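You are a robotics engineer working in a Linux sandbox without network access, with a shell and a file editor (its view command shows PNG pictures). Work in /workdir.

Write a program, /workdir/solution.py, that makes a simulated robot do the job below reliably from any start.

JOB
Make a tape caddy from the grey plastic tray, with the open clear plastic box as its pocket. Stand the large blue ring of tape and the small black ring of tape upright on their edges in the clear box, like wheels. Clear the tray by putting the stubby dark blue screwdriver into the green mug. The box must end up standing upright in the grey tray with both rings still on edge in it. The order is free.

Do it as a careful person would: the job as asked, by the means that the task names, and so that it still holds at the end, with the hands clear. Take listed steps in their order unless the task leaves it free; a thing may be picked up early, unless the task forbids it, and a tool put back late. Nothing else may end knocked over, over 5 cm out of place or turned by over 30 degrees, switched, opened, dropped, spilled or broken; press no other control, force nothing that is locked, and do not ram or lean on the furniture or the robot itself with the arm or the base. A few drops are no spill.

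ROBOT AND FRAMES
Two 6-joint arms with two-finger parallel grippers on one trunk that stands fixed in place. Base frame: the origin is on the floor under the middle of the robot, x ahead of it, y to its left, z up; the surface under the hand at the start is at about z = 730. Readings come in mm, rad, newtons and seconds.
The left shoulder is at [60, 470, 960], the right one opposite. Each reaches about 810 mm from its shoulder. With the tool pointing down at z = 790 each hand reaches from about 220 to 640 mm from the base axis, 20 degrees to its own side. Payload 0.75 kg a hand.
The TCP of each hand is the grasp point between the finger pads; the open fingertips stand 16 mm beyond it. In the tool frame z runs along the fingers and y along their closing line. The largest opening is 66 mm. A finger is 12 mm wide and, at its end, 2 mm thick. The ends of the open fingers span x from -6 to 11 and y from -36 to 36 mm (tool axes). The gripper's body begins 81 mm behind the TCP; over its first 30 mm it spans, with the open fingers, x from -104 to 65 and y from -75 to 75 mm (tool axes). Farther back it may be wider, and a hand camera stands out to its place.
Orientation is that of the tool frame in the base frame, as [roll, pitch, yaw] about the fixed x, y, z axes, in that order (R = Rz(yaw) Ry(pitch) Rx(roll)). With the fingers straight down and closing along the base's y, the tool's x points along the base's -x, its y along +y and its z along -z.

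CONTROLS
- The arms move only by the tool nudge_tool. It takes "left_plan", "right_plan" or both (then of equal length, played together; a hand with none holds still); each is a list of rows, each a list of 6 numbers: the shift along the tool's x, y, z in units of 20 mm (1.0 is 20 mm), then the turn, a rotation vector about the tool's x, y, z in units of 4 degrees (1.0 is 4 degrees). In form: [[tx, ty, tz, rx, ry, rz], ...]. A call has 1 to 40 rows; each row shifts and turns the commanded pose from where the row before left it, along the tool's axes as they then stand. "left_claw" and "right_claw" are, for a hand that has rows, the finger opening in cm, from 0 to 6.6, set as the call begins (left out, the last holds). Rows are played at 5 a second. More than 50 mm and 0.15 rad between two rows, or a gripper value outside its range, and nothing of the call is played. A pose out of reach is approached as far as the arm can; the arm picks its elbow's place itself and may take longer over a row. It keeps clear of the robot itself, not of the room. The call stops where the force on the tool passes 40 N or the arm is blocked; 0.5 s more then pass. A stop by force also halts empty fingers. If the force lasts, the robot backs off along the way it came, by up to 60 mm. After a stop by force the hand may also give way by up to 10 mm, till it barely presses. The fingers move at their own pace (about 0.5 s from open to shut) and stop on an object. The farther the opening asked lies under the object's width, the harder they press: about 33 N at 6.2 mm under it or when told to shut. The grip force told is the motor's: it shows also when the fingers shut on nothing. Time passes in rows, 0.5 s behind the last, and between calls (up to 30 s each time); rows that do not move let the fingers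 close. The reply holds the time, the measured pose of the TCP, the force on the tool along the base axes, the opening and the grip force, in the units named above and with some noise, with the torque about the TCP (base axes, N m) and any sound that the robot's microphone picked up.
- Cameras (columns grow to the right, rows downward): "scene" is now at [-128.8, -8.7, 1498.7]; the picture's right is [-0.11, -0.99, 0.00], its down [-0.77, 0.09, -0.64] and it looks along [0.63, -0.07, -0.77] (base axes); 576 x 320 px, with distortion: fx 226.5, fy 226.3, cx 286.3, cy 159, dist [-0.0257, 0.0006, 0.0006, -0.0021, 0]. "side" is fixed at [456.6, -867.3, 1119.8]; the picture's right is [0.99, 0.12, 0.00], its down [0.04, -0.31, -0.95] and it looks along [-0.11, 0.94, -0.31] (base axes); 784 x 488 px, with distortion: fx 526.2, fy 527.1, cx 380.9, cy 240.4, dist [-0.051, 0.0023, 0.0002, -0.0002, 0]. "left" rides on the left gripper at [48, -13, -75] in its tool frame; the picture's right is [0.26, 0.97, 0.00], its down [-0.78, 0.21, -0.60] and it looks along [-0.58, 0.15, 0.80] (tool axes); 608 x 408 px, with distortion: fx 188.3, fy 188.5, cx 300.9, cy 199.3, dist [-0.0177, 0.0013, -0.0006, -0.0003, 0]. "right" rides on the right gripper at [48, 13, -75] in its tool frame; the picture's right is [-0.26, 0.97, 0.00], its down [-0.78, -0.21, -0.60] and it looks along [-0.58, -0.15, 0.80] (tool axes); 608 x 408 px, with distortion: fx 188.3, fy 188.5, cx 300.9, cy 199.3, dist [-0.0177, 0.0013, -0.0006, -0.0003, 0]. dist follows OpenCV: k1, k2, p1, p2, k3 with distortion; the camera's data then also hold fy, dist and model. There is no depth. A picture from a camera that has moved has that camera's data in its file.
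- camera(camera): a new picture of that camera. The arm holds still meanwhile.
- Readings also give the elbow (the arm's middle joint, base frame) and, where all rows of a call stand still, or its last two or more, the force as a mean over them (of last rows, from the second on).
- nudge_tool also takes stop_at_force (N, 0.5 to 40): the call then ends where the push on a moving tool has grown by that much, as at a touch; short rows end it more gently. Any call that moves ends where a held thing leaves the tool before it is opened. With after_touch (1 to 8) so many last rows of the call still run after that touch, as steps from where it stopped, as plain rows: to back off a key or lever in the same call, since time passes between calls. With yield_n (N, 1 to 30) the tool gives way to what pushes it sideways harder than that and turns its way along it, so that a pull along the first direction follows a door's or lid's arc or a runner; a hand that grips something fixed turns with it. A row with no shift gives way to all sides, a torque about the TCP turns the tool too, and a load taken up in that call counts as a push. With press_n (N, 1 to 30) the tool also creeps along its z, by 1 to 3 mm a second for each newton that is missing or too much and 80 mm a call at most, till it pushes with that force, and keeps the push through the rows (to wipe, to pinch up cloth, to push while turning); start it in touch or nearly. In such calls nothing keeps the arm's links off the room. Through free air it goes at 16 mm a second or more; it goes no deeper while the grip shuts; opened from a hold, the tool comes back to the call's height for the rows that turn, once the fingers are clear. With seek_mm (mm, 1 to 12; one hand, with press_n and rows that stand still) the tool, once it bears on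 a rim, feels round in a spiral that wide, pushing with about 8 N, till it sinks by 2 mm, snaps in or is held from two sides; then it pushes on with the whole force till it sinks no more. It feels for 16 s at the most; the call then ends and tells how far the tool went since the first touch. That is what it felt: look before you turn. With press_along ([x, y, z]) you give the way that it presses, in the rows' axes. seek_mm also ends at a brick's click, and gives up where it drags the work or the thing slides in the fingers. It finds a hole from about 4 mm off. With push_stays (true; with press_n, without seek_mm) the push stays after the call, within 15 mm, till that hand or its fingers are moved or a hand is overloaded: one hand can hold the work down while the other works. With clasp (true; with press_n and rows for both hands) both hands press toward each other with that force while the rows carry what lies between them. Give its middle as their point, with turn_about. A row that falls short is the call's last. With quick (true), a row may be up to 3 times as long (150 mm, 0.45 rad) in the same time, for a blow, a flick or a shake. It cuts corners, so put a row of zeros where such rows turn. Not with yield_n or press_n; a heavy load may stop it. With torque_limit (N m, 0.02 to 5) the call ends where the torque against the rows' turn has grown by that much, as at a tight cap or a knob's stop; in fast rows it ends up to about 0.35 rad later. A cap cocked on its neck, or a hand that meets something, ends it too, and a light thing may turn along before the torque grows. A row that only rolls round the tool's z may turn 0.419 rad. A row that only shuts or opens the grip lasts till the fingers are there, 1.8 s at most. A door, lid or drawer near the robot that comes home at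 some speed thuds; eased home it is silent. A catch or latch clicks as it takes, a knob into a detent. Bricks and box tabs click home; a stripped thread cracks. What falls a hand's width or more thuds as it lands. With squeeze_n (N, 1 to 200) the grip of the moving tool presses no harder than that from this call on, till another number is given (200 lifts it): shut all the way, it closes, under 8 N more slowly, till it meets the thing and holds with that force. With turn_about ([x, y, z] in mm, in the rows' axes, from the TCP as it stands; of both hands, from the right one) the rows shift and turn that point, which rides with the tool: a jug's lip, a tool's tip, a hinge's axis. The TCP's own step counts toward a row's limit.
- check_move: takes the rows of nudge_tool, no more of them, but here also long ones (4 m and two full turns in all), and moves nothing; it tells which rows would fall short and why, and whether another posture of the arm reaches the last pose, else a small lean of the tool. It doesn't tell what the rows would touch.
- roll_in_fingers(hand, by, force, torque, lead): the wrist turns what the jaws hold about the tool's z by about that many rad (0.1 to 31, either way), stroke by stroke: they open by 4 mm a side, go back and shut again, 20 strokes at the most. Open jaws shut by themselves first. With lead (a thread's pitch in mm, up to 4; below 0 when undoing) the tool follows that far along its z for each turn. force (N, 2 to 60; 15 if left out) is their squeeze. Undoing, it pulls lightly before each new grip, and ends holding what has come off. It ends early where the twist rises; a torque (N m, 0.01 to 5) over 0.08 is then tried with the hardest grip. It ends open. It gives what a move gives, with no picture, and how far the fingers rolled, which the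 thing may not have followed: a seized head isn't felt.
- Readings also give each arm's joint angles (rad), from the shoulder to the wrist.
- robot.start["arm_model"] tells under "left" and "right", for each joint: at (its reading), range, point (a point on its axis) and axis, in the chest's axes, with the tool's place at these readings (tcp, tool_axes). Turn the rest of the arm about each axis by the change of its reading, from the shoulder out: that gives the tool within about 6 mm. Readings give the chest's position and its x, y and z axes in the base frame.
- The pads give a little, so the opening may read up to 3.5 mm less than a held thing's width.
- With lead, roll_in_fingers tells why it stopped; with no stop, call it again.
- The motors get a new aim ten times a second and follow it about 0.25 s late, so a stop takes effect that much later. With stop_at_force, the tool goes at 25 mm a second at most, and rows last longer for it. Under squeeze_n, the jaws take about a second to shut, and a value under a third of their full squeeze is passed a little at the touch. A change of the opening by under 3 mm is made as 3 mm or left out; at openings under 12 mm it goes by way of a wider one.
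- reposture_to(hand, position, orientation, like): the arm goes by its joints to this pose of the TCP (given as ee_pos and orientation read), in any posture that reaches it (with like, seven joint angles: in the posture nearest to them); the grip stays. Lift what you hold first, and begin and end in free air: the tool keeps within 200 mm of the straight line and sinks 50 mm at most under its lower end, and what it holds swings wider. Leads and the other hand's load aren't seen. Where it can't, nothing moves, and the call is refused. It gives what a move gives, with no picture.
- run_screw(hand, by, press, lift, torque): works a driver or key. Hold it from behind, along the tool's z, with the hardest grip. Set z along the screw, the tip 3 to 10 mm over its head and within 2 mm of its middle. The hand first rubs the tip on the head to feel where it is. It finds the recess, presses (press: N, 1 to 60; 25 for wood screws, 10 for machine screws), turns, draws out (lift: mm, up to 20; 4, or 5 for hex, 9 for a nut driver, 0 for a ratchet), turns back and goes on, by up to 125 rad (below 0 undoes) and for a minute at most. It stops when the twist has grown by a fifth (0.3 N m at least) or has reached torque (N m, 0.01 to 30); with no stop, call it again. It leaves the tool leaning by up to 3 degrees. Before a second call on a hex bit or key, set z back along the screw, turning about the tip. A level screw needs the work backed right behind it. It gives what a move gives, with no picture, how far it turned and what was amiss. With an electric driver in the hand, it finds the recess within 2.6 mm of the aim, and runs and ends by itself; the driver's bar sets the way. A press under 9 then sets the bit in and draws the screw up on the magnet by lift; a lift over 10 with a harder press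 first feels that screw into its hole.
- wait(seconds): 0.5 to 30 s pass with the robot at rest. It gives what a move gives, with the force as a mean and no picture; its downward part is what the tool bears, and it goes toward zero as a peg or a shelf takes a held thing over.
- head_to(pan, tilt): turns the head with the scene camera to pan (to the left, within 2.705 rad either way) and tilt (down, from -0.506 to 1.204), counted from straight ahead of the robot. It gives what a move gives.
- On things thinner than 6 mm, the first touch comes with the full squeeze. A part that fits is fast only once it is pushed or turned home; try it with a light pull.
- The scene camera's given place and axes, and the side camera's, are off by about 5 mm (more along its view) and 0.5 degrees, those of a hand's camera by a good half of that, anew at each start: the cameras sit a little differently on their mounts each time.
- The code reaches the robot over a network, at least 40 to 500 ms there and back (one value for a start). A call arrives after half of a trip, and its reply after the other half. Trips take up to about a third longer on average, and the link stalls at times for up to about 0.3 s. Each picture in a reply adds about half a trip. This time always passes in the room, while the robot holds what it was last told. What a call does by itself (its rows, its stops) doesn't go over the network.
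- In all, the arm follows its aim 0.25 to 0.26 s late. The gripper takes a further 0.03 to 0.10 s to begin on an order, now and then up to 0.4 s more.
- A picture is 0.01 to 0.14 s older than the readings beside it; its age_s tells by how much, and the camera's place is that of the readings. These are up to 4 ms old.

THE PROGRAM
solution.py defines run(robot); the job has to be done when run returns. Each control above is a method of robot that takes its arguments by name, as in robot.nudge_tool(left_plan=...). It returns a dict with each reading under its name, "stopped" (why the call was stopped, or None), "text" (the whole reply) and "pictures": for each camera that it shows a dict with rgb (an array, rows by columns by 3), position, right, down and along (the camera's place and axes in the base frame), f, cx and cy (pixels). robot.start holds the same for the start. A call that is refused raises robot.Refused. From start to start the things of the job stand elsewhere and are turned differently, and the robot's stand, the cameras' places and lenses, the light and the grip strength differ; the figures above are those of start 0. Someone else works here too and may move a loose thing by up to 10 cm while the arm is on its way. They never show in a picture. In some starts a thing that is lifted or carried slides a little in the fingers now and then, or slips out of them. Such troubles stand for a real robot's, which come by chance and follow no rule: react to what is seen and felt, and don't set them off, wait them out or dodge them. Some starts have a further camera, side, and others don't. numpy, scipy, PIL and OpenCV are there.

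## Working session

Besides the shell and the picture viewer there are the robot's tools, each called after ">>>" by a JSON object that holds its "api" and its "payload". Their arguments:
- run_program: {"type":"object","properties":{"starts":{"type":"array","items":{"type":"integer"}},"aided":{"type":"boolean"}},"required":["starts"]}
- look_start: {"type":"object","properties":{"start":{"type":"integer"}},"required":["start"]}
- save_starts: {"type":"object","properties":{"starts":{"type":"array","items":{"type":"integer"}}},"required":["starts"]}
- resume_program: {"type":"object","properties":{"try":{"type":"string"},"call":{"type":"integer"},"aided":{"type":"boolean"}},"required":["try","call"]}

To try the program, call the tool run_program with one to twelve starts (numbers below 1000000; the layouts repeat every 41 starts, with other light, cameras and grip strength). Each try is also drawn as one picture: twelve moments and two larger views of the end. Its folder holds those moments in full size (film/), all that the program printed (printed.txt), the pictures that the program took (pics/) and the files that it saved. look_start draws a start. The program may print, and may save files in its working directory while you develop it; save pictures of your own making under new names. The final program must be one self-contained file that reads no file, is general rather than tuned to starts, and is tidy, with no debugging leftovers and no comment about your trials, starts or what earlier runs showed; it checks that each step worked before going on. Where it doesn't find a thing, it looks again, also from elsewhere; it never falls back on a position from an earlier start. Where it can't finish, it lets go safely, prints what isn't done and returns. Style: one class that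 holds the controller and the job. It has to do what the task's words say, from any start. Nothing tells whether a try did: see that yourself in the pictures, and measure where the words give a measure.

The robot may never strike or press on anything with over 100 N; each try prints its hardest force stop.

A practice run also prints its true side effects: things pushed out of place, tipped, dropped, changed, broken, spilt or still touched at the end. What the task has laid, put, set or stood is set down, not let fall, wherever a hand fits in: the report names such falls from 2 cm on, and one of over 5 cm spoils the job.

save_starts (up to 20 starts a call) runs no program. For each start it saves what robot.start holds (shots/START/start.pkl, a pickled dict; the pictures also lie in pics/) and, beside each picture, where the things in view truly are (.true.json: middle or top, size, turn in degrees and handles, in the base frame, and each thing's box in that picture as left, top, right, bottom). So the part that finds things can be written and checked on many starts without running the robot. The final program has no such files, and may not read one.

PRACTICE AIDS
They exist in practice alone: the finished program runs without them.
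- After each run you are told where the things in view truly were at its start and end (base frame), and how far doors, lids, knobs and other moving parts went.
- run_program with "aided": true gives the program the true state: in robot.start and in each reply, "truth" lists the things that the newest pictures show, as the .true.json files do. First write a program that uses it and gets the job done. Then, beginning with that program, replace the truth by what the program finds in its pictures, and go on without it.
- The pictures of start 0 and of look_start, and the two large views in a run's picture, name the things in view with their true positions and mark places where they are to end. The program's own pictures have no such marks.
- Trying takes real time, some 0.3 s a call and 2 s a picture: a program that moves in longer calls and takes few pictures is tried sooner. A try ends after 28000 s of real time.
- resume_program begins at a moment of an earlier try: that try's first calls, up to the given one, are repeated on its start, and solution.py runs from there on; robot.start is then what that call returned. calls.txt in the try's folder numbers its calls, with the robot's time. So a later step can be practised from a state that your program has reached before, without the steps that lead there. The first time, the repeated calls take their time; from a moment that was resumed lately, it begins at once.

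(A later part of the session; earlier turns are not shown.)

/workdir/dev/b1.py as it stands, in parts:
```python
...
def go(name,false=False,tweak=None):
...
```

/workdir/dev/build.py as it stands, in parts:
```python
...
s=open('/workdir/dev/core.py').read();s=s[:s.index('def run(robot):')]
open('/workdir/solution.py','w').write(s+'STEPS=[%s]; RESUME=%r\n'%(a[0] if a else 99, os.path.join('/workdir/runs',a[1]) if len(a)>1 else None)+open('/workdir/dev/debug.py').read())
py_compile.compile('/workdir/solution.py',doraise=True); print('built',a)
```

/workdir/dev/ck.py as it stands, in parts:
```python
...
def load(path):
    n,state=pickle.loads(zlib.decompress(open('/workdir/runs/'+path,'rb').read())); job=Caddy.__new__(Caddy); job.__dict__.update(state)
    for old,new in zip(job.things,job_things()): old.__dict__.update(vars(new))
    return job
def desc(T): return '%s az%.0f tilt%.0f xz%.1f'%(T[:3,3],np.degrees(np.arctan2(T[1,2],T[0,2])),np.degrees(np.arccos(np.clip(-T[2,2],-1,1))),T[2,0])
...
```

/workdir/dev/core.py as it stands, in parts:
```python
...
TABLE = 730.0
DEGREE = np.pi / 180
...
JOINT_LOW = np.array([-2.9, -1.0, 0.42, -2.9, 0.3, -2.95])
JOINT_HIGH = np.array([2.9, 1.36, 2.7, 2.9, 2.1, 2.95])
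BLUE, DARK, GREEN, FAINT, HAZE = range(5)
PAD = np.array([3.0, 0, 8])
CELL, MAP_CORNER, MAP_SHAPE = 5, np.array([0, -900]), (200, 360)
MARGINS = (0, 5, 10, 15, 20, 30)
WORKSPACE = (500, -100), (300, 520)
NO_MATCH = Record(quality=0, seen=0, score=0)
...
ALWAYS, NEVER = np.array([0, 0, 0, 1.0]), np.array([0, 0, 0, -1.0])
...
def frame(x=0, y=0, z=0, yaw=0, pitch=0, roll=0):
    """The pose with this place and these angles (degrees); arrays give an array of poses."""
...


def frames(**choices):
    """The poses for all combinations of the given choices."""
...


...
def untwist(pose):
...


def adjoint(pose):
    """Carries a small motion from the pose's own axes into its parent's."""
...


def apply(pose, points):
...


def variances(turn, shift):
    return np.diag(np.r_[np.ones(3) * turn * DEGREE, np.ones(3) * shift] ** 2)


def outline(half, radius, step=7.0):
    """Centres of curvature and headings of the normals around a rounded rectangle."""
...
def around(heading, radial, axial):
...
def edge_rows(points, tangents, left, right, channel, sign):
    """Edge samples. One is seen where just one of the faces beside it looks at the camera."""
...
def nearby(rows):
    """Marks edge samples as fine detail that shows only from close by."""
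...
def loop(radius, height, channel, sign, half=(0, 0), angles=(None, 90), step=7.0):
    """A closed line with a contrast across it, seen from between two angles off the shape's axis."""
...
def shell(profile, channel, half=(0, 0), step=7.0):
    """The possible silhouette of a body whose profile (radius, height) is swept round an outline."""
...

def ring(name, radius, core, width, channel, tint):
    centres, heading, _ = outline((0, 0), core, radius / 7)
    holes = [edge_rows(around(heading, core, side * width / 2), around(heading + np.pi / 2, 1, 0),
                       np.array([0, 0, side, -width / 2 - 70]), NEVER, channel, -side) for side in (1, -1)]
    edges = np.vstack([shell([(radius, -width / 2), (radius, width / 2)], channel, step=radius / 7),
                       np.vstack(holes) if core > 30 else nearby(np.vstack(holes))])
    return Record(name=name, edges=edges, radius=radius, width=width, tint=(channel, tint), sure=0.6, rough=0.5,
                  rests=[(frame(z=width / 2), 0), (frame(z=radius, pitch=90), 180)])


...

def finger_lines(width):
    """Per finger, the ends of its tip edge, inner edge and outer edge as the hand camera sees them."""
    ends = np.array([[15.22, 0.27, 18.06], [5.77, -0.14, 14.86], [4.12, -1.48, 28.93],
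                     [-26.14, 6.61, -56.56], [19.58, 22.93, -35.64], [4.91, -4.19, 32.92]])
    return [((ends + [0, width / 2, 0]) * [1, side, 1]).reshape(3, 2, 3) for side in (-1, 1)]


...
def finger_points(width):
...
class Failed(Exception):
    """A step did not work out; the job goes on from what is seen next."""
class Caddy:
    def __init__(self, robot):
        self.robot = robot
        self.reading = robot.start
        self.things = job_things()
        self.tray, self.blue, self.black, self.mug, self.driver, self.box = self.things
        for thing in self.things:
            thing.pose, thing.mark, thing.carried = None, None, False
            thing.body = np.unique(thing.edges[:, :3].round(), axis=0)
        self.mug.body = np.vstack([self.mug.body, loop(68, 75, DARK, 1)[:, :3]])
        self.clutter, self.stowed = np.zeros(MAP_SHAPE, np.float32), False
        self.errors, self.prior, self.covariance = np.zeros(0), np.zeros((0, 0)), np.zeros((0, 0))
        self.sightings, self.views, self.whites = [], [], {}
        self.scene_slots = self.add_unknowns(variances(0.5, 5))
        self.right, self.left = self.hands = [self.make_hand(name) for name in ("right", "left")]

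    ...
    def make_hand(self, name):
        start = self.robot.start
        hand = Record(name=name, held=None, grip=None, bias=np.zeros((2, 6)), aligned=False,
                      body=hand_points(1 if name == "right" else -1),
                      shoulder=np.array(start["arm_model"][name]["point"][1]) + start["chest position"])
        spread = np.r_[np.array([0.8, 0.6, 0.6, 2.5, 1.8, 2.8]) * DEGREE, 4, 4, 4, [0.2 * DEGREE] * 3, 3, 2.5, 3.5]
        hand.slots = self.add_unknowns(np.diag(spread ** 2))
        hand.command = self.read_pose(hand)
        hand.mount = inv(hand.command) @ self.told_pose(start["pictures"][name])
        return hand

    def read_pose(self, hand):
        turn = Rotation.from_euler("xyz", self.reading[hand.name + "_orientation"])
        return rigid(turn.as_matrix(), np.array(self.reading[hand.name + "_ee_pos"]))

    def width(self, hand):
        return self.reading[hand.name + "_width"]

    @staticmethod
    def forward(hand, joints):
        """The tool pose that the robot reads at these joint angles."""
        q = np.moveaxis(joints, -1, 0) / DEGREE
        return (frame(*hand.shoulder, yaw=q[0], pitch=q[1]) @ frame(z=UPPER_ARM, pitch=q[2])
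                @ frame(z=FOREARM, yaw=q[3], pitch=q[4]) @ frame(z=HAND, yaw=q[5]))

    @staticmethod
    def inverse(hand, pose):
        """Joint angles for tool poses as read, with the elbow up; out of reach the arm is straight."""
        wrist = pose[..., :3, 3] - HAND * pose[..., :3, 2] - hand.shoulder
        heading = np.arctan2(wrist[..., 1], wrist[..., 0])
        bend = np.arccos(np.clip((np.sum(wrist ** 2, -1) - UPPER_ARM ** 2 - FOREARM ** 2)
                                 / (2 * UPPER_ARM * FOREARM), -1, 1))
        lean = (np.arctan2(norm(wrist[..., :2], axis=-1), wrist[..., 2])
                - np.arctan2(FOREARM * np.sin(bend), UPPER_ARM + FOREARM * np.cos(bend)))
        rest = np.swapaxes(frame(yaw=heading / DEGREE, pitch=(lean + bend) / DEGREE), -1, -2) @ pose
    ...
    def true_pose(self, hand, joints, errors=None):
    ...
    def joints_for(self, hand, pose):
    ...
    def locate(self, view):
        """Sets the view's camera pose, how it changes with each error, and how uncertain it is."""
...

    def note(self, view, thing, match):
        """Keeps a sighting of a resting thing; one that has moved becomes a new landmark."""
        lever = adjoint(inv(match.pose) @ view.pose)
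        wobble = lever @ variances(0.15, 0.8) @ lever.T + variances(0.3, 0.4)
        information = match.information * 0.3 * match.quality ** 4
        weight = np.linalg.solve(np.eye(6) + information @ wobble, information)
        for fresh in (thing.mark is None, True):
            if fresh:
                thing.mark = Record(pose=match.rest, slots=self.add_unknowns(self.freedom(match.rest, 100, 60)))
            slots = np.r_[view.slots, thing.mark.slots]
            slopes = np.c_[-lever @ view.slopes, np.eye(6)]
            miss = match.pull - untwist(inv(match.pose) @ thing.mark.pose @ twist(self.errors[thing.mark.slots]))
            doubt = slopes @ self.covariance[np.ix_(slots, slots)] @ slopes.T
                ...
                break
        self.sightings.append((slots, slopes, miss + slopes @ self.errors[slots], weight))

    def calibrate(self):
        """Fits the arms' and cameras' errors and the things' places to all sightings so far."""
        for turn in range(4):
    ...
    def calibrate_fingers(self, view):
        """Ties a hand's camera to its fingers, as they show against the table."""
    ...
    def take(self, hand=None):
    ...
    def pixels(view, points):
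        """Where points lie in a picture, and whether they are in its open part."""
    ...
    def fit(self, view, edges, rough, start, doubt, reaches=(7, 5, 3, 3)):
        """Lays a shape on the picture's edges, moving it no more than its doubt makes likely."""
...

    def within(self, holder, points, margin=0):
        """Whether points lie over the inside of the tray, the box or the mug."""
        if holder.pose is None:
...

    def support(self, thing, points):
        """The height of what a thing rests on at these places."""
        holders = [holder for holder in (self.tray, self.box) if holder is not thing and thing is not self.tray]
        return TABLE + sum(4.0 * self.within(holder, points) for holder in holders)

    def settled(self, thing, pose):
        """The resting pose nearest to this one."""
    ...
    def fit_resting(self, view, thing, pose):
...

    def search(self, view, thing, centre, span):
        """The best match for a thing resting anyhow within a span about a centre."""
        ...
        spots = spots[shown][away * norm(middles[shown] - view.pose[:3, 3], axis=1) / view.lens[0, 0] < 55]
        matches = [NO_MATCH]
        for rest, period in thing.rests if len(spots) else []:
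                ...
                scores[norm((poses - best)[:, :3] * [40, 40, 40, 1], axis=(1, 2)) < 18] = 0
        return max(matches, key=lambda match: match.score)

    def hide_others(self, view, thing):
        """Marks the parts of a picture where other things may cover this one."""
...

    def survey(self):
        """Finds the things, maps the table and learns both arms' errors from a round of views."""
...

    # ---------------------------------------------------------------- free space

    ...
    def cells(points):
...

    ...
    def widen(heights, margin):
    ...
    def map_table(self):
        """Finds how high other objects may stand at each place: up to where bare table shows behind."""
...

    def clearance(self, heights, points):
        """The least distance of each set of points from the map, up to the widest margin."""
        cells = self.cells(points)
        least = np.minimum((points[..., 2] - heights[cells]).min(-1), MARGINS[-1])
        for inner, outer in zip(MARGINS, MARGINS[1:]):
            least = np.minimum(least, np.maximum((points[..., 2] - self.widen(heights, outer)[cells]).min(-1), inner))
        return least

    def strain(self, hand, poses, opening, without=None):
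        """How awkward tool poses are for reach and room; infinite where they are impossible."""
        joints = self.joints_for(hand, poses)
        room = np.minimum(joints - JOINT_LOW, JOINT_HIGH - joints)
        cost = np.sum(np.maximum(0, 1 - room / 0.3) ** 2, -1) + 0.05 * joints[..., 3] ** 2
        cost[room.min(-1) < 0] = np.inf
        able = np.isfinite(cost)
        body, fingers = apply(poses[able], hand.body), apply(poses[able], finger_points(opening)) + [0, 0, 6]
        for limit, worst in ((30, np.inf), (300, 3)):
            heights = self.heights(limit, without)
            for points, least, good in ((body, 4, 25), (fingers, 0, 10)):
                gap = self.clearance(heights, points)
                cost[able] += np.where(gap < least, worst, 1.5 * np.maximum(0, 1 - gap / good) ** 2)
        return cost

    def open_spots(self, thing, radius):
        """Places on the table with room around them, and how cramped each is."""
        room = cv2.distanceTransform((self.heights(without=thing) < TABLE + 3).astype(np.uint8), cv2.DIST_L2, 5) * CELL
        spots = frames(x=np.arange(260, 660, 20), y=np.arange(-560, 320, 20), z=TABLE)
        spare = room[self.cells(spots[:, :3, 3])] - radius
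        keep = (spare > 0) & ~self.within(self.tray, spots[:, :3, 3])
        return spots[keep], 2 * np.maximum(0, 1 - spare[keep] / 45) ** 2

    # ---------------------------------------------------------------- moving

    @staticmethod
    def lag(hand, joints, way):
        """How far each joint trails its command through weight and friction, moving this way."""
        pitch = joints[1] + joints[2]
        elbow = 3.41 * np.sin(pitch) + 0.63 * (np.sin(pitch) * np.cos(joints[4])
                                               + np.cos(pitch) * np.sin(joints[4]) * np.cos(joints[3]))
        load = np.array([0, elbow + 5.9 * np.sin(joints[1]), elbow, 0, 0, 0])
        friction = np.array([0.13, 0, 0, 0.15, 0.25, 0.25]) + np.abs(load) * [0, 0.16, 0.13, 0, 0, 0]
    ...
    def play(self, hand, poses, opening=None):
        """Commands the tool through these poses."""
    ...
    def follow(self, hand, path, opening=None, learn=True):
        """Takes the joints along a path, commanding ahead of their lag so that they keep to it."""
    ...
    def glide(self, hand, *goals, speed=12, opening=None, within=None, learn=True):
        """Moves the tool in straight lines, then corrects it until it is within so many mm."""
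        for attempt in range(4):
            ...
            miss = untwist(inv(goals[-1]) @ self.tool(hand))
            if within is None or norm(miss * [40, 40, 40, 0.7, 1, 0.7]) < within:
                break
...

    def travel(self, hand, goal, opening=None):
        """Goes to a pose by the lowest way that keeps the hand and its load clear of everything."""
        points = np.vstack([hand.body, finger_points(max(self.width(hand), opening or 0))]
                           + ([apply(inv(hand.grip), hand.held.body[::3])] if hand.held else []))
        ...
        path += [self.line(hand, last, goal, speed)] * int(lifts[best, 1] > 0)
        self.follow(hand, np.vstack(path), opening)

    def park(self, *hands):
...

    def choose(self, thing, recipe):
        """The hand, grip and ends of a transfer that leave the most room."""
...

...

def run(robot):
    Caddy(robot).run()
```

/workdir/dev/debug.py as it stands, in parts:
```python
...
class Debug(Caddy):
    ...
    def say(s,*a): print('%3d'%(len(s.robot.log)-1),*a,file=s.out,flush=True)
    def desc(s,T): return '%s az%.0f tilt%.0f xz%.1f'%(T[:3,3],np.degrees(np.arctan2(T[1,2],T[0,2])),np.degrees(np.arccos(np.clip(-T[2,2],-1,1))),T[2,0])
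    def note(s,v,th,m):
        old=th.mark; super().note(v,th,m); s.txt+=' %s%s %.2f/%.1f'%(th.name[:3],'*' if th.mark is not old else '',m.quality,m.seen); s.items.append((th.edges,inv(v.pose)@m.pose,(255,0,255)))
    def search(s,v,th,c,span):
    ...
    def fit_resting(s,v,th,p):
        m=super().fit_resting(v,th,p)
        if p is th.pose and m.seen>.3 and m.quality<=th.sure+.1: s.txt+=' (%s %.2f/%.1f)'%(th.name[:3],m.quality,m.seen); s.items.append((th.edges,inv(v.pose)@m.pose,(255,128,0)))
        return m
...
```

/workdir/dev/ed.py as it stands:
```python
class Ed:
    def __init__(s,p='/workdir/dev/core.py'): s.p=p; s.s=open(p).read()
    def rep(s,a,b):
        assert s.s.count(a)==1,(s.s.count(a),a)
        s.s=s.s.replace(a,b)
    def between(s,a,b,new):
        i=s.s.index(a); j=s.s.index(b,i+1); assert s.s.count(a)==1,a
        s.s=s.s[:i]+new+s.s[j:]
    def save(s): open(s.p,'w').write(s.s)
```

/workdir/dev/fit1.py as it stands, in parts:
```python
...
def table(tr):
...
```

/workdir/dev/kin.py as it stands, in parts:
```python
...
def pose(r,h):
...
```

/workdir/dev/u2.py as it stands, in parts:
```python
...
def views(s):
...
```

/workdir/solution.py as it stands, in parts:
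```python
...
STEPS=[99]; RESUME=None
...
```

View /workdir/dev/m.png

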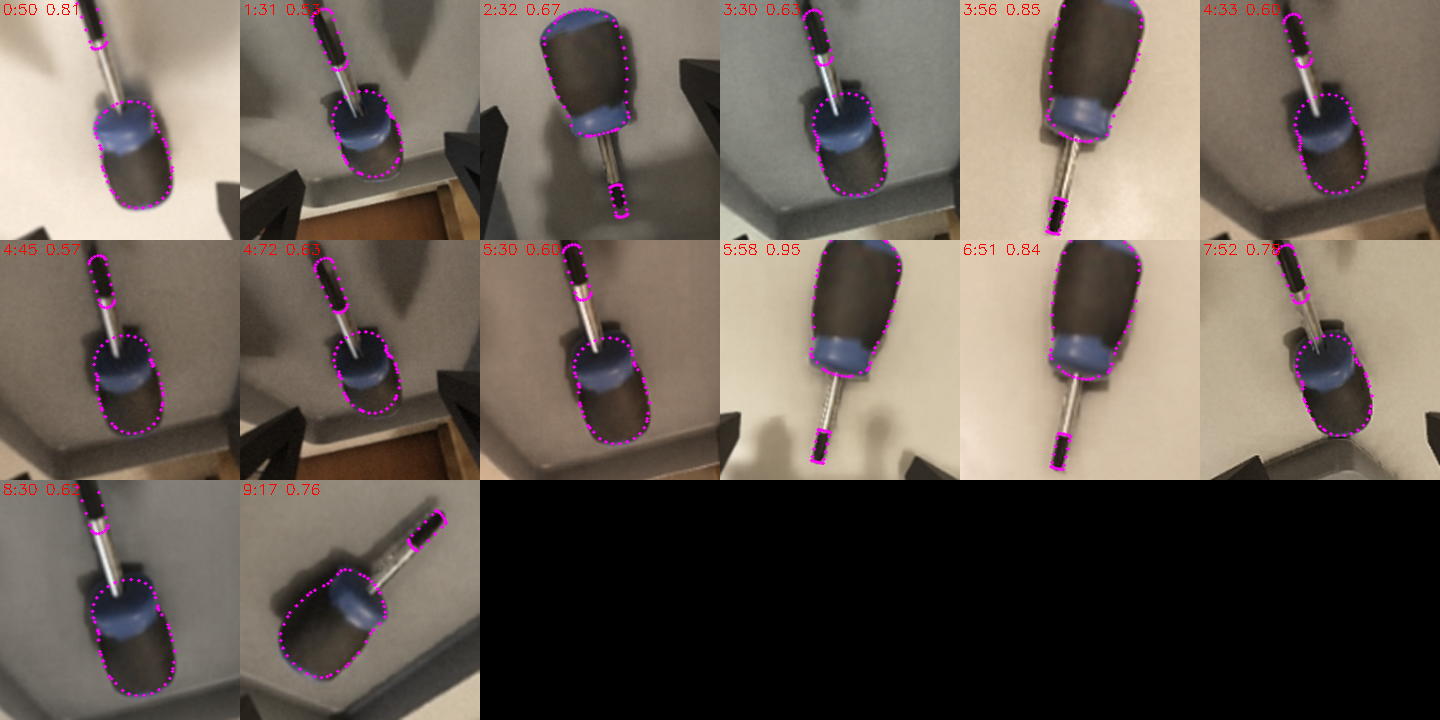

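```bash
cd /workdir/dev; cat > w3.py <<'EOF'
from b1 import *
def mk(kind):
    handle=[(9,-5),(13.5,-2),(13,6),(16.5,18),(18,31),(16,41),(9,47)]
    dark=shell(handle,DARK,step=5); blue=shell(handle,BLUE,step=5); tip=shell([(2.8,-47.5),(2.8,-33)],DARK,step=4)
    parts=[dark[dark[:,2]>6.5],blue[blue[:,2]<5.5],tip]
    if kind&1: parts.append(nearby(loop(13,6.5,BLUE,1 if kind&2 else -1,angles=(None,170),step=5)))
    return np.vstack(parts)
def t0(job,th): th.edges=mk(0)
def t1(job,th): th.edges=mk(1)
def t3(job,th): th.edges=mk(3)
if __name__=='__main__':
    print('old'); go('scr')
    for t in (t0,t1,t3): print(t.__name__); go('scr',False,t)
EOF
OMP_NUM_THREADS=1 python3 w3.py
```

```text
old
hand        n 27 Q 0.68 0.78 0.86 | err 1.58 3.08 4.68 | ang 1.62 1.88 2.04 | 011.4:87 011.3:53 010.1:43
hand-in     n 60 Q 0.54 0.59 0.71 | err 1.53 3.99 4.92 | ang 1.45 2.69 3.87 | 011.4:41 010.0:33 011.5:36
scene-in    n 12 Q 0.74 0.78 0.89 | err 1.14 2.05 2.19 | ang 1.27 1.47 2.61 | 011.6:4 011.6:19 011.4:66
t0
hand        n 27 Q 0.73 0.80 0.89 | err 1.49 3.20 4.33 | ang 1.65 1.92 2.02 | 011.3:53 011.4:87 011.5:50
hand-in     n 60 Q 0.55 0.61 0.74 | err 1.44 2.85 4.24 | ang 1.37 2.43 3.90 | 011.4:33 011.5:36 011.4:41
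scene-in    n 12 Q 0.68 0.70 0.81 | err 1.68 2.61 2.63 | ang 1.36 2.68 3.86 | 011.6:4 011.6:19 011.2:4
t1
hand        n 27 Q 0.70 0.83 0.86 | err 1.35 3.25 4.82 | ang 1.65 1.92 2.03 | 011.3:53 011.4:87 010.0:50
hand-in     n 60 Q 0.61 0.63 0.76 | err 1.41 3.26 4.60 | ang 1.28 2.37 3.74 | 011.4:57 011.4:41 011.4:53
scene-in    n 12 Q 0.68 0.70 0.81 | err 1.68 2.61 2.63 | ang 1.36 2.68 3.86 | 011.6:4 011.6:19 011.2:4
t3
hand        n 27 Q 0.64 0.69 0.78 | err 1.47 3.19 4.44 | ang 1.65 1.93 2.02 | 011.3:53 011.4:87 011.5:50
hand-in     n 60 Q 0.25 0.51 0.63 | err 1.47 2.76 4.99 | ang 1.39 2.54 3.89 | 011.2:32 011.5:36 011.4:33
scene-in    n 12 Q 0.68 0.70 0.81 | err 1.68 2.61 2.63 | ang 1.36 2.68 3.86 | 011.6:4 011.6:19 011.2:4
```

```bash
cd /workdir/dev; cp core.py bak/core_012pre.py; python3 - <<'EOF'
from ed import Ed
e=Ed()
e.rep("WORKSPACE = (500, -100), (300, 520)","WORKSPACE = (500, -160), (310, 580)")
e.rep("MARGINS = (0, 5, 10, 15, 20, 30)","MARGINS = (0, 5, 10, 15, 20, 30)\nLEVER = np.array([100, 100, 100, 1, 1, 1])")
e.rep('''def variances(turn, shift):''','''def apart(pose, others):
    """How much poses differ, with a turn counted as the shift that it causes at a hand's length."""
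    return norm(untwist(inv(pose) @ others) * LEVER, axis=-1)


def variances(turn, shift):''')
e.between("def ring(name,","def finger_lines(",'''def hold(rest, pads, opening, release, widths, cost=0, backs=True, entry=None):
    """A way of gripping, given by poses of the pads over the spot that the thing rests on."""
    return Record(grips=inv(rest) @ pads.reshape(-1, 4, 4) @ frame(*-PAD), opening=opening, release=release,
                  widths=widths, cost=cost, backs=backs, entry=frame() if entry is None else entry)


def make_ring(name, radius, core, width, channel, tint):
    small, flat, upright = core < 30, frame(z=width / 2), frame(z=radius, pitch=90)
    heading = outline((0, 0), core, radius / 7)[1]
    holes = np.vstack([edge_rows(around(heading, core, side * width / 2), around(heading + np.pi / 2, 1, 0),
                                 np.array([0, 0, side, -width / 2 - 70]), NEVER, channel, -side) for side in (1, -1)])
    edges = [shell([(radius, -width / 2), (radius, width / 2)], channel, step=radius / 7),
             nearby(holes) if small else holes]
    walls = frames(y=(radius + core - 3) / 2 * np.array([-1, 1]), z=[14], pitch=[148, 180, 195, 206, 212])
    holds = [hold(upright, frame(z=2 * radius - (11 if small else 20), yaw=90, pitch=180), 66,
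                  width + (9 if small else 20), (width - 5, width + 3), backs=False),
             hold(flat, walls, *((28, 26) if small else (42, 40)), (radius - core - 4, radius - core + 9),
                  cost=np.tile([0.5, 0, 0, 0, 0], 2) + 3 * small)]
    if small:
        holds.append(hold(flat, frames(z=[13], pitch=[210, 214]), 66, 66, (2 * radius - 6, 2 * radius + 2),
                          backs=False, entry=frame(pitch=-212) @ frame(x=28) @ frame(pitch=212)))
    return Record(name=name, edges=np.vstack(edges), radius=radius, width=width, tint=(channel, tint), sure=0.7,
                  rough=0.5, rests=[(flat, 0), (upright, 180)], holds=holds,
                  symmetry=frames(yaw=np.arange(0, 360, 12), roll=[0, 180]))


def make_driver():
    profile, rest = [(9, -5), (13.5, -2), (13, 6), (16.5, 18), (18, 31), (16, 41), (9, 47)], frame(z=16.5, pitch=90)
    grip, collar = shell(profile, DARK, step=5), shell(profile, BLUE, step=5)
    edges = [grip[grip[:, 2] > 6.5], collar[collar[:, 2] < 5.5], shell([(2.8, -47.5), (2.8, -33)], DARK, step=4),
             nearby(loop(13, 6.5, BLUE, -1, angles=(None, 170), step=5))]
    handle = frames(x=[26], z=[15], yaw=[0, 180], pitch=[138, 144, 152, 165, 180, 195, 208, 218])
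    shaft = frame(x=-26, z=16, yaw=[0, 0, 0, 180, 180, 180], pitch=[145, 150, 155, 205, 210, 215])
    return Record(name="screwdriver", edges=np.vstack(edges), radius=48, tint=(BLUE, 1.5), sure=0.62, rough=1.5,
                  rests=[(rest, 360)], symmetry=frames(yaw=[0, -10, 10]),
                  holds=[hold(rest, handle, 54, 54, (24, 40)),
                         hold(rest, shaft, 36, 16, (1.5, 10), cost=np.repeat([1, 2], 3), backs=False)])


def make_box():
    edges = [loop(24.6, 59, HAZE, 1, (57, 21), (-89, 15)), nearby(loop(22.3, 59, FAINT, -1, (57, 21), (-89, 22))),
             loop(22.8, 60, FAINT, -1, (57, 21), (22, 89)), nearby(loop(19.2, 56.5, FAINT, 1, (57, 21), (-75, 8))),
             loop(14, 9, FAINT, -1, (54, 18), (-45, 18)), loop(17.5, 3, HAZE, 1, (54, 18), (8, 89))]
    walls = frames(x=[-25, 0, 25], y=[-38], z=[45], roll=[10])[:, None] @ frames(
        yaw=[0, 180], pitch=[154, 172, 188, 198, 206, 214])
    cost = np.repeat([0.4, 0, 0.4], 12) + np.tile([2, 0.3, 0, 0, 0, 0], 6)
    return Record(name="box", edges=np.vstack(edges), radius=88, tint=(FAINT, -99), sure=0.56, rough=1.0,
                  rests=[(frame(), 180)], symmetry=frames(yaw=[0, 180]), inside=(75, 40), height=61,
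                  holds=[hold(frame(), walls, 36, 24, (1.5, 12), cost)])


def job_things():
    """The things' edges and colours, grips, and ways of resting, each with the turn after which it repeats."""
    wall = shell([(36.5, 2), (40, 92)], DARK)
    rims = [loop(38.9, 94, DARK, -1, angles=(-10, 89)), loop(36.2, 93.6, DARK, 1, angles=(-60, 60))]
    tray = Record(name="tray", edges=shell([(11, 0), (14, 32)], DARK, (86, 61), 10), tint=(DARK, -0.6), sure=0.65,
                  rough=1.0, rests=[(frame(), 180)], inside=(97, 72), height=32)
    mug = Record(name="mug", edges=np.vstack([wall[wall[:, 2] < 90], *rims]), tint=(GREEN, 3), sure=0.56,
                 rough=1.0, rests=[(frame(), 0)], inside=35, height=95)
    return [tray, make_ring("blue ring", 55.8, 41.6, 25, BLUE, 2.5), make_ring("black ring", 31, 20.7, 19, DARK, 4),
            mug, make_driver(), make_box()]


''')
e.rep('''            thing.pose, thing.mark, thing.carried = None, None, False
''','''            thing.pose, thing.mark, thing.carried, thing.checked, thing.tried = None, None, False, False, []
''')
e.rep('''        self.clutter, self.stowed = np.zeros(MAP_SHAPE, np.float32), False
''','''        self.driver.holder, self.box.holder = self.mug, self.tray
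        self.black.holder = self.blue.holder = self.box
        self.clutter = np.zeros(MAP_SHAPE, np.float32)
''')
e.rep("held=None, grip=None,","held=None, hold=None, grip=None,")
e.rep('''    def note(self, view, thing, match):
        """Keeps a sighting of a resting thing; one that has moved becomes a new landmark."""''','''    def note(self, view, thing, match, trusted):
        """Keeps a sighting of a resting thing; if a trusted one shows it moved, it becomes a new landmark."""''')
e.rep('''            if fresh:
                thing.mark = Record(''','''            if fresh and not trusted:
                return
            if fresh:
                thing.mark = Record(''')
e.rep('''        self.sightings.append((slots, slopes, miss + slopes @ self.errors[slots], weight))
''','''        self.sightings.append((slots, slopes, miss + slopes @ self.errors[slots], weight))
        self.calibrate()
        self.locate(view)
''')
e.between("    def within(self, holder","    def support(",'''    @staticmethod
    def beyond(holder, points):
        """How far points lie outside the opening of the tray, the box or the mug, seen from above."""
        if holder.pose is None:
            return np.full(np.shape(points)[:-1], np.inf)
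        local = np.abs((points - holder.pose[:3, 3]) @ holder.pose[:3, :2])
        return (local - holder.inside).max(-1) if np.ndim(holder.inside) else norm(local, axis=-1) - holder.inside

''')
e.rep("4.0 * self.within(holder, points)","4.0 * (self.beyond(holder, points) < 0)")
e.between("    def search(self","        matches = [NO_MATCH]",'''    def believable(self, view, thing, points):
        """Whether a view is from near enough and, for the clear box, steep enough to tell a thing's place."""
        rays = view.pose[:3, 3] - points - [0, 0, 20]
        lengths = norm(rays, axis=-1)
        return (lengths < 380) & (rays[..., 2] > lengths * (0.75 if thing is self.box else 0.2))

    def search(self, view, thing, centre, span):
        """The best match for a thing resting anyhow within a span about a centre."""
        step = 6 if max(span) < 150 else 8
        spots = frames(x=centre[0] + np.arange(-span[0], span[0] + 1, step),
                       y=centre[1] + np.arange(-span[1], span[1] + 1, step))
        spots[:, 2, 3] = self.support(thing, spots[:, :3, 3])
        middles = spots[:, :3, 3] + [0, 0, 25]
        place = self.pixels(view, middles)[0]
        shown = np.all((place > 0) & (place < view.hidden.shape[::-1]), 1)
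        if view.hand:
            shown &= self.believable(view, thing, spots[:, :3, 3])
        plain = (view.channels[..., thing.tint[0]] < thing.tint[1]) | (view.hidden > 0)
        away = cv2.distanceTransform(plain.astype(np.uint8), cv2.DIST_L2, 3)[tuple(place[shown].astype(int).T[::-1])]
        spots = spots[shown][away * norm(middles[shown] - view.pose[:3, 3], axis=1) / view.lens[0, 0] < 55]
''')
e.between("        return max(matches, key=lambda match: match.score)\n\n    def hide_others","    # ---------------------------------------------------------------- free space",'''        return max(matches, key=lambda match: match.score * (match.seen > 0.5))

    def cover(self, view, thing):
        """The part of a picture that a thing may cover."""
        mask, points = np.zeros_like(view.hidden), apply(thing.pose, thing.edges[:, :3])
        points = points[(points - view.pose[:3, 3]) @ view.pose[:3, 2] > 20]
        if len(points):
            cv2.fillConvexPoly(mask, cv2.convexHull(self.pixels(view, points)[0].astype(np.int32)), 1)
        return cv2.dilate(mask, np.ones((5, 5), np.uint8))

    def hide_others(self, view, thing):
        """Marks the parts of a picture where other things may cover this one."""
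        view.hidden, eye = view.covered.copy(), view.pose[:3, 3]
        for other in (self.blue, self.black, self.mug, self.driver):
            if other is thing or other.pose is None or other.carried or thing.pose is None:
                continue
            if other is self.driver and self.in_place(other):
                continue
            if thing is self.box or thing is self.tray or norm(other.pose[:3, 3] - eye) < norm(thing.pose[:3, 3] - eye):
                view.hidden |= self.cover(view, other)

    def recognise(self, view, thing, wanted):
        """A thing's match where it is expected or, if it is wanted or has gone from there, farther off."""
        self.hide_others(view, thing)
        areas = [WORKSPACE] * wanted
        if thing.pose is not None:
            centre, match = thing.pose[:2, 3], self.fit_resting(view, thing, thing.pose)
            gone = (match.seen > 0.7 and match.quality < thing.sure - 0.2
                    and bool(self.believable(view, thing, thing.pose[:3, 3])))
            if gone or (wanted and match.quality < 0.8):
                match = max(match, self.search(view, thing, centre, (45, 45)), key=lambda match: match.score)
            if match.seen > 0.35 and match.quality > thing.sure - 0.08:
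                return match
            thing.checked &= not gone
            areas = [(centre, (130, 130))] * (gone or wanted) + areas
        for centre, span in areas:
            match = self.search(view, thing, centre, span)
            if match.seen > 0.6 and match.quality > thing.sure:
                return match
        return None

    def collar_in_mug(self, view):
        """Whether the screwdriver's blue collar shows in the mug's opening."""
        spots = apply(self.mug.pose, frames(x=np.arange(-33, 34, 2), y=np.arange(-33, 34, 2), z=93)[:, :3, 3])
        place, shown = self.pixels(view, spots[self.beyond(self.mug, spots) < -2])
        return np.sum(view.channels[(*(place[shown] + 0.5).astype(int).T[::-1], BLUE)] > 3) > 0.025 * len(place)

    def observe(self, view, wanted):
        """Follows all things that the view shows, searches it for the wanted ones, and names those seen."""
        seen = []
        for thing in self.things:
            if thing is self.driver and not thing.carried and self.mug.name in seen and self.collar_in_mug(view):
                thing.pose, thing.mark, thing.checked = self.mug.pose @ frame(z=54, pitch=180), None, True
                seen.append(thing.name)
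            elif not (thing.carried or (thing is self.driver and thing.checked and self.in_place(thing))):
                match = self.recognise(view, thing, thing.name in wanted)
                if match:
                    close = bool(self.believable(view, thing, match.rest[:3, 3]))
                    self.note(view, thing, match, close or (thing.name in wanted and not view.hand))
                    thing.checked |= close
                    seen += [thing.name] * close
        view.hidden = view.covered
        return seen

    def look(self, hand=None, *wanted):
        """Takes a picture, learns all it can from it, and tells whether the wanted things were seen."""
        view = self.take(hand)
        if hand and hand.held:
            self.check_grip(view)
        elif hand and not hand.aligned:
            hand.aligned = self.calibrate_fingers(view)
        seen = self.observe(view, [thing.name for thing in wanted])
        self.views.append(Record(**{**vars(view), "channels": None}))
        return all(thing.name in seen for thing in wanted)

    def check_grip(self, view):
        """Measures how the held thing sits in the fingers."""
        hand, thing = view.hand, view.hand.held
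        tool = self.true_pose(hand, view.joints)
        lever = adjoint(hand.grip @ frame(*PAD))
        doubt = lever @ variances(np.array([4, 8, 4]), np.array([5, 1.5, 5])) @ lever.T
        matches = [NO_MATCH]
        for slides in (frames(x=[0]), frames(x=[-7, 0, 7], z=[0, 8], pitch=[-40, -25, -12, 0, 12, 25, 40])):
            if max(match.quality for match in matches) < thing.sure + 0.05:
                matches += [self.fit(view, thing.edges, thing.rough, start, doubt, (16, 10, 6, 4, 3))
                            for start in tool @ frame(*PAD) @ slides @ inv(hand.grip @ frame(*PAD))]
        best = max(matches, key=lambda match: match.score)
        if best.quality > thing.sure - 0.12:
            hand.grip = inv(best.pose) @ tool
        elif view.width < 1:
            raise Failed(f"the {self.unload(hand).name} is no longer in the fingers")
        thing.pose = tool @ inv(hand.grip)
        if thing is not self.box:
            view.covered = view.covered | self.cover(view, thing)

    def viewpoint(self, hand, point):
        """A clear pose that shows a point from above, beside any load, unlike the hand's latest views."""
        aims = frames(x=[-70], y=[-100, 100], z=[170, 210]) if hand.held else frames(z=[150, 190])
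        attitudes = frames(yaw=np.arange(0, 360, 20), pitch=[150, 165, 180, 195, 210, 225])
        poses = (frame(*point) @ attitudes[:, None] @ inv(aims)).reshape(-1, 4, 4)
        joints, rays = self.joints_for(hand, poses), (poses @ hand.mount)[:, :3, 3] - point
        cost = self.strain(hand, poses, 66) + np.minimum(self.strain(hand, frame(z=-45) @ poses, 66), 4)
        cost += 0.15 * np.abs(joints - self.joints(hand)).max(1)
        cost += 12 * np.maximum(0, 0.88 - rays[:, 2] / norm(rays, axis=1))
        if hand.held:
            cost[self.clearance(self.heights(), apply(poses @ inv(hand.grip), hand.held.body[::3])) < 15] = np.inf
        for view in self.views[-8:]:
            if view.hand is hand:
                cost += np.exp(-norm((joints - view.joints) * [2, 1, 1, 2, 2, 0.7], axis=1))
        return Record(hand=hand, pose=poses[np.argmin(cost)], cost=cost.min() + 1.5 * self.parked(hand))

    def visit(self, thing, point, hands):
        """Looks for a thing at a place, with the hand that gets the better view."""
        best = min((self.viewpoint(hand, point) for hand in hands), key=lambda option: option.cost)
        if not np.isfinite(best.cost):
            return False
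        self.make_way(best.hand)
        self.travel(best.hand, best.pose)
        return self.look(best.hand, thing)

    def seek(self, thing):
        """Looks for a thing: where it was, where the head's camera shows it, then all over the table."""
        for from_head in (False, True):
            if from_head:
                self.park(*self.hands)
                self.look(None, thing)
            if thing.pose is not None and any(self.visit(thing, thing.pose[:3, 3], self.hands) for _ in range(3)):
                return
        spots = frames(x=[330, 560], y=[-650, -450, -250, -50, 130, 300], z=TABLE)[:, :3, 3]
        for spot in sorted(spots, key=lambda spot: spot[1] if thing.pose is None else norm(spot - thing.pose[:3, 3])):
            if self.visit(thing, spot, self.hands):
                return
        raise Failed(f"the {thing.name} is not to be seen")

    def verify(self, *things):
        """Seeks those of the things that have not been seen since they may last have moved."""
        for thing in things:
            if not thing.checked:
                self.seek(thing)

    def survey(self):
        """Finds the things, maps the table and learns both arms' errors from a round of views."""
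        self.park(*self.hands)
        self.reading = self.robot.head_to(pan=-0.1, tilt=0.9)
        self.look(None, *self.things)
        for hand, things in ((self.left, [self.mug, self.blue, self.mug, self.blue]),
                             (self.right, [self.box, self.tray, self.black, self.blue, self.driver, self.box])):
            for thing in things:
                self.map_table()
                if thing.pose is not None:
                    self.visit(thing, thing.pose[:3, 3], [hand])

''')
e.between("    def clearance(self","    # ---------------------------------------------------------------- moving",'''    def clearance(self, heights, points):
        """The least distance of each set of points from the map, up to the widest margin."""
        widened = np.dstack([self.widen(heights, margin) for margin in MARGINS])
        over = (points[..., 2:].astype(np.float32) - widened[self.cells(points)]).min(-2)
        return np.minimum(np.maximum(over, (-np.inf, *MARGINS[:-1])).min(-1), MARGINS[-1])

    def strain(self, hand, poses, opening, without=None):
        """How awkward tool poses are for reach and room; infinite where they are impossible."""
        cost = np.full(poses.shape[:-2], np.inf)
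        able = poses[..., 2, 2] < -0.1
        if not able.any():
            return cost
        joints = self.joints_for(hand, poses[able])
        room = np.minimum(joints - JOINT_LOW, JOINT_HIGH - joints)
        cost[able] = np.where(room.min(-1) < 0, np.inf,
                              np.sum(np.maximum(0, 1 - room / 0.3) ** 2, -1) + 0.05 * joints[:, 3] ** 2)
        for limit, worst in ((30, np.inf), (300, 3)):
            heights = self.heights(limit, without)
            for points, allowance, least, good in ((hand.body, 0, 4, 25), (finger_points(opening), 6, 0, 10)):
                able = np.isfinite(cost)
                gap = self.clearance(heights - allowance, apply(poses[able], points))
                cost[able] += np.where(gap < least, worst, 1.5 * np.maximum(0, 1 - gap / good) ** 2)
        return cost

    def rim_strain(self, hand, poses, opening, holder):
        """How near tool poses come to the wall of the holder that they reach into."""
        points = apply(poses, np.vstack([hand.body, finger_points(opening)]))
        outside = self.beyond(holder, points)
        gap = np.maximum(np.abs(outside - 9) - 9, points[..., 2] - holder.pose[2, 3] - holder.height).min(-1)
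        return np.where(gap < -3, np.inf, 2 * np.maximum(0, 1 - gap / 10) ** 2)

    def open_spots(self, thing):
        """Places on the table with room for a thing, and how cramped each is."""
        room = cv2.distanceTransform((self.heights(without=thing) < TABLE + 3).astype(np.uint8), cv2.DIST_L2, 5) * CELL
        spots = frames(x=np.arange(260, 660, 20), y=np.arange(-560, 320, 20), z=TABLE)
        spare = room[self.cells(spots[:, :3, 3])] - thing.radius - 8
        keep = (spare > 0) & (self.beyond(self.tray, spots[:, :3, 3]) > 0)
        return spots[keep], 2 * np.maximum(0, 1 - spare[keep] / 45) ** 2

''')
e.rep('''        """Moves the tool in straight lines, then corrects it until it is within so many mm."""''','''        """Moves the tool in straight lines and, unless it is held up, corrects it to within so many mm."""''')
e.rep("if within is None or norm(miss * [40, 40, 40, 0.7, 1, 0.7]) < within:","if within is None or norm(miss[3:]) > 7 or norm(miss * [40, 40, 40, 0.7, 1, 0.7]) < within:")
e.rep('''    def travel(self, hand, goal, opening=None):''','''    def travel(self, hand, goal):''')
e.rep("finger_points(max(self.width(hand), opening or 0))","finger_points(self.width(hand) if hand.held else 66)")
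e.between("        self.follow(hand, np.vstack(path), opening)\n","def run(robot):",'''        self.follow(hand, np.vstack(path), None if hand.held else 66)

    @staticmethod
    def home(hand):
        return frame(280, hand.shoulder[1] - 30, 1080, pitch=180)

    def parked(self, hand):
        return norm((self.tool(hand) - self.home(hand))[:3, 3]) < 80

    def park(self, *hands):
        for hand in hands:
            if not self.parked(hand):
                self.travel(hand, self.home(hand))

    def make_way(self, hand):
        self.park(self.left if hand is self.right else self.right)

    def set_fingers(self, hand, opening):
        self.play(hand, [hand.command] * 4, opening)

    # ---------------------------------------------------------------- planning

    def variants(self, thing):
        """All poses of a resting thing that differ only by its symmetry."""
        rest, period = min(thing.rests, key=lambda rest: abs(abs(rest[0][2, 2]) - abs(thing.pose[2, 2])))
        ahead = thing.pose[:3, 0 if abs(rest[2, 2]) > 0.5 else 2]
        heading = (period > 0) * np.arctan2(ahead[1], ahead[0]) / DEGREE
        return frame(*thing.pose[:2, 3], self.support(thing, thing.pose[:3, 3]), heading) @ rest @ thing.symmetry

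    def pick_cost(self, hand, thing, hold, tools):
        """What it takes to grip a thing with the tool at these poses."""
        cost = self.strain(hand, tools, hold.opening, thing) + 2 * np.abs(tools[..., 2, 1])
        for before, after, share in ((frame(), frame(z=-80), 0.3), (frame(z=30), frame(), 0.1),
                                     (frame(), hold.entry, 0.2)):
            able = np.isfinite(cost)
            cost[able] += share * self.strain(hand, before @ tools[able] @ after, hold.opening, thing)
        return cost

    def place_cost(self, hand, thing, hold, goal, tools):
        """What it takes to set a thing down, for tool poses that are listed by the goal's places."""
        cost = self.strain(hand, tools, hold.release, goal.holder or thing) + 2 * np.abs(tools[..., 2, 1])
        able = np.isfinite(cost)
        cost[able] += 0.3 * self.strain(hand, frame(z=goal.lift) @ tools[able], hold.release, thing)
        if goal.holder:
            cost[able] += self.rim_strain(hand, tools[able], hold.release, goal.holder)
        return (cost.T + goal.cost).T

    def ways_to(self, goal, hand, thing, hold, grips):
        """For each grip, the least that it takes to set the thing down at a goal."""
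        poses = goal.places[:, None] @ thing.symmetry
        return np.array([self.place_cost(hand, thing, hold, goal, poses @ grip).min(initial=np.inf) for grip in grips])

    def final_goal(self, thing, hand=None):
        """The poses in which a thing may end, with the heights to stop at on the way down."""
        holder = thing.holder
        if thing is self.driver:
            leans = frames(yaw=np.arange(0, 360, 15), pitch=[170, 162, 154])[:, None]
            places = frame(*holder.pose[:2, 3], TABLE + 31) @ leans @ frames(x=[0, -7], z=[-28])
            return Record(holder=holder, places=places.reshape(-1, 4, 4), cost=0, lift=110, stops=(80, 45, 10))
        if thing is self.box:
            places = holder.pose @ frames(x=[-6, 0, 6], z=[4], yaw=[-5, 0, 5])
            cost = np.tile([0.2, 0, 0.2], 3) + (places[:, 0, 3] - places[:, 0, 3].min()) / 100
            return Record(holder=holder, places=places, cost=cost, lift=50, stops=(40, 20, 8))
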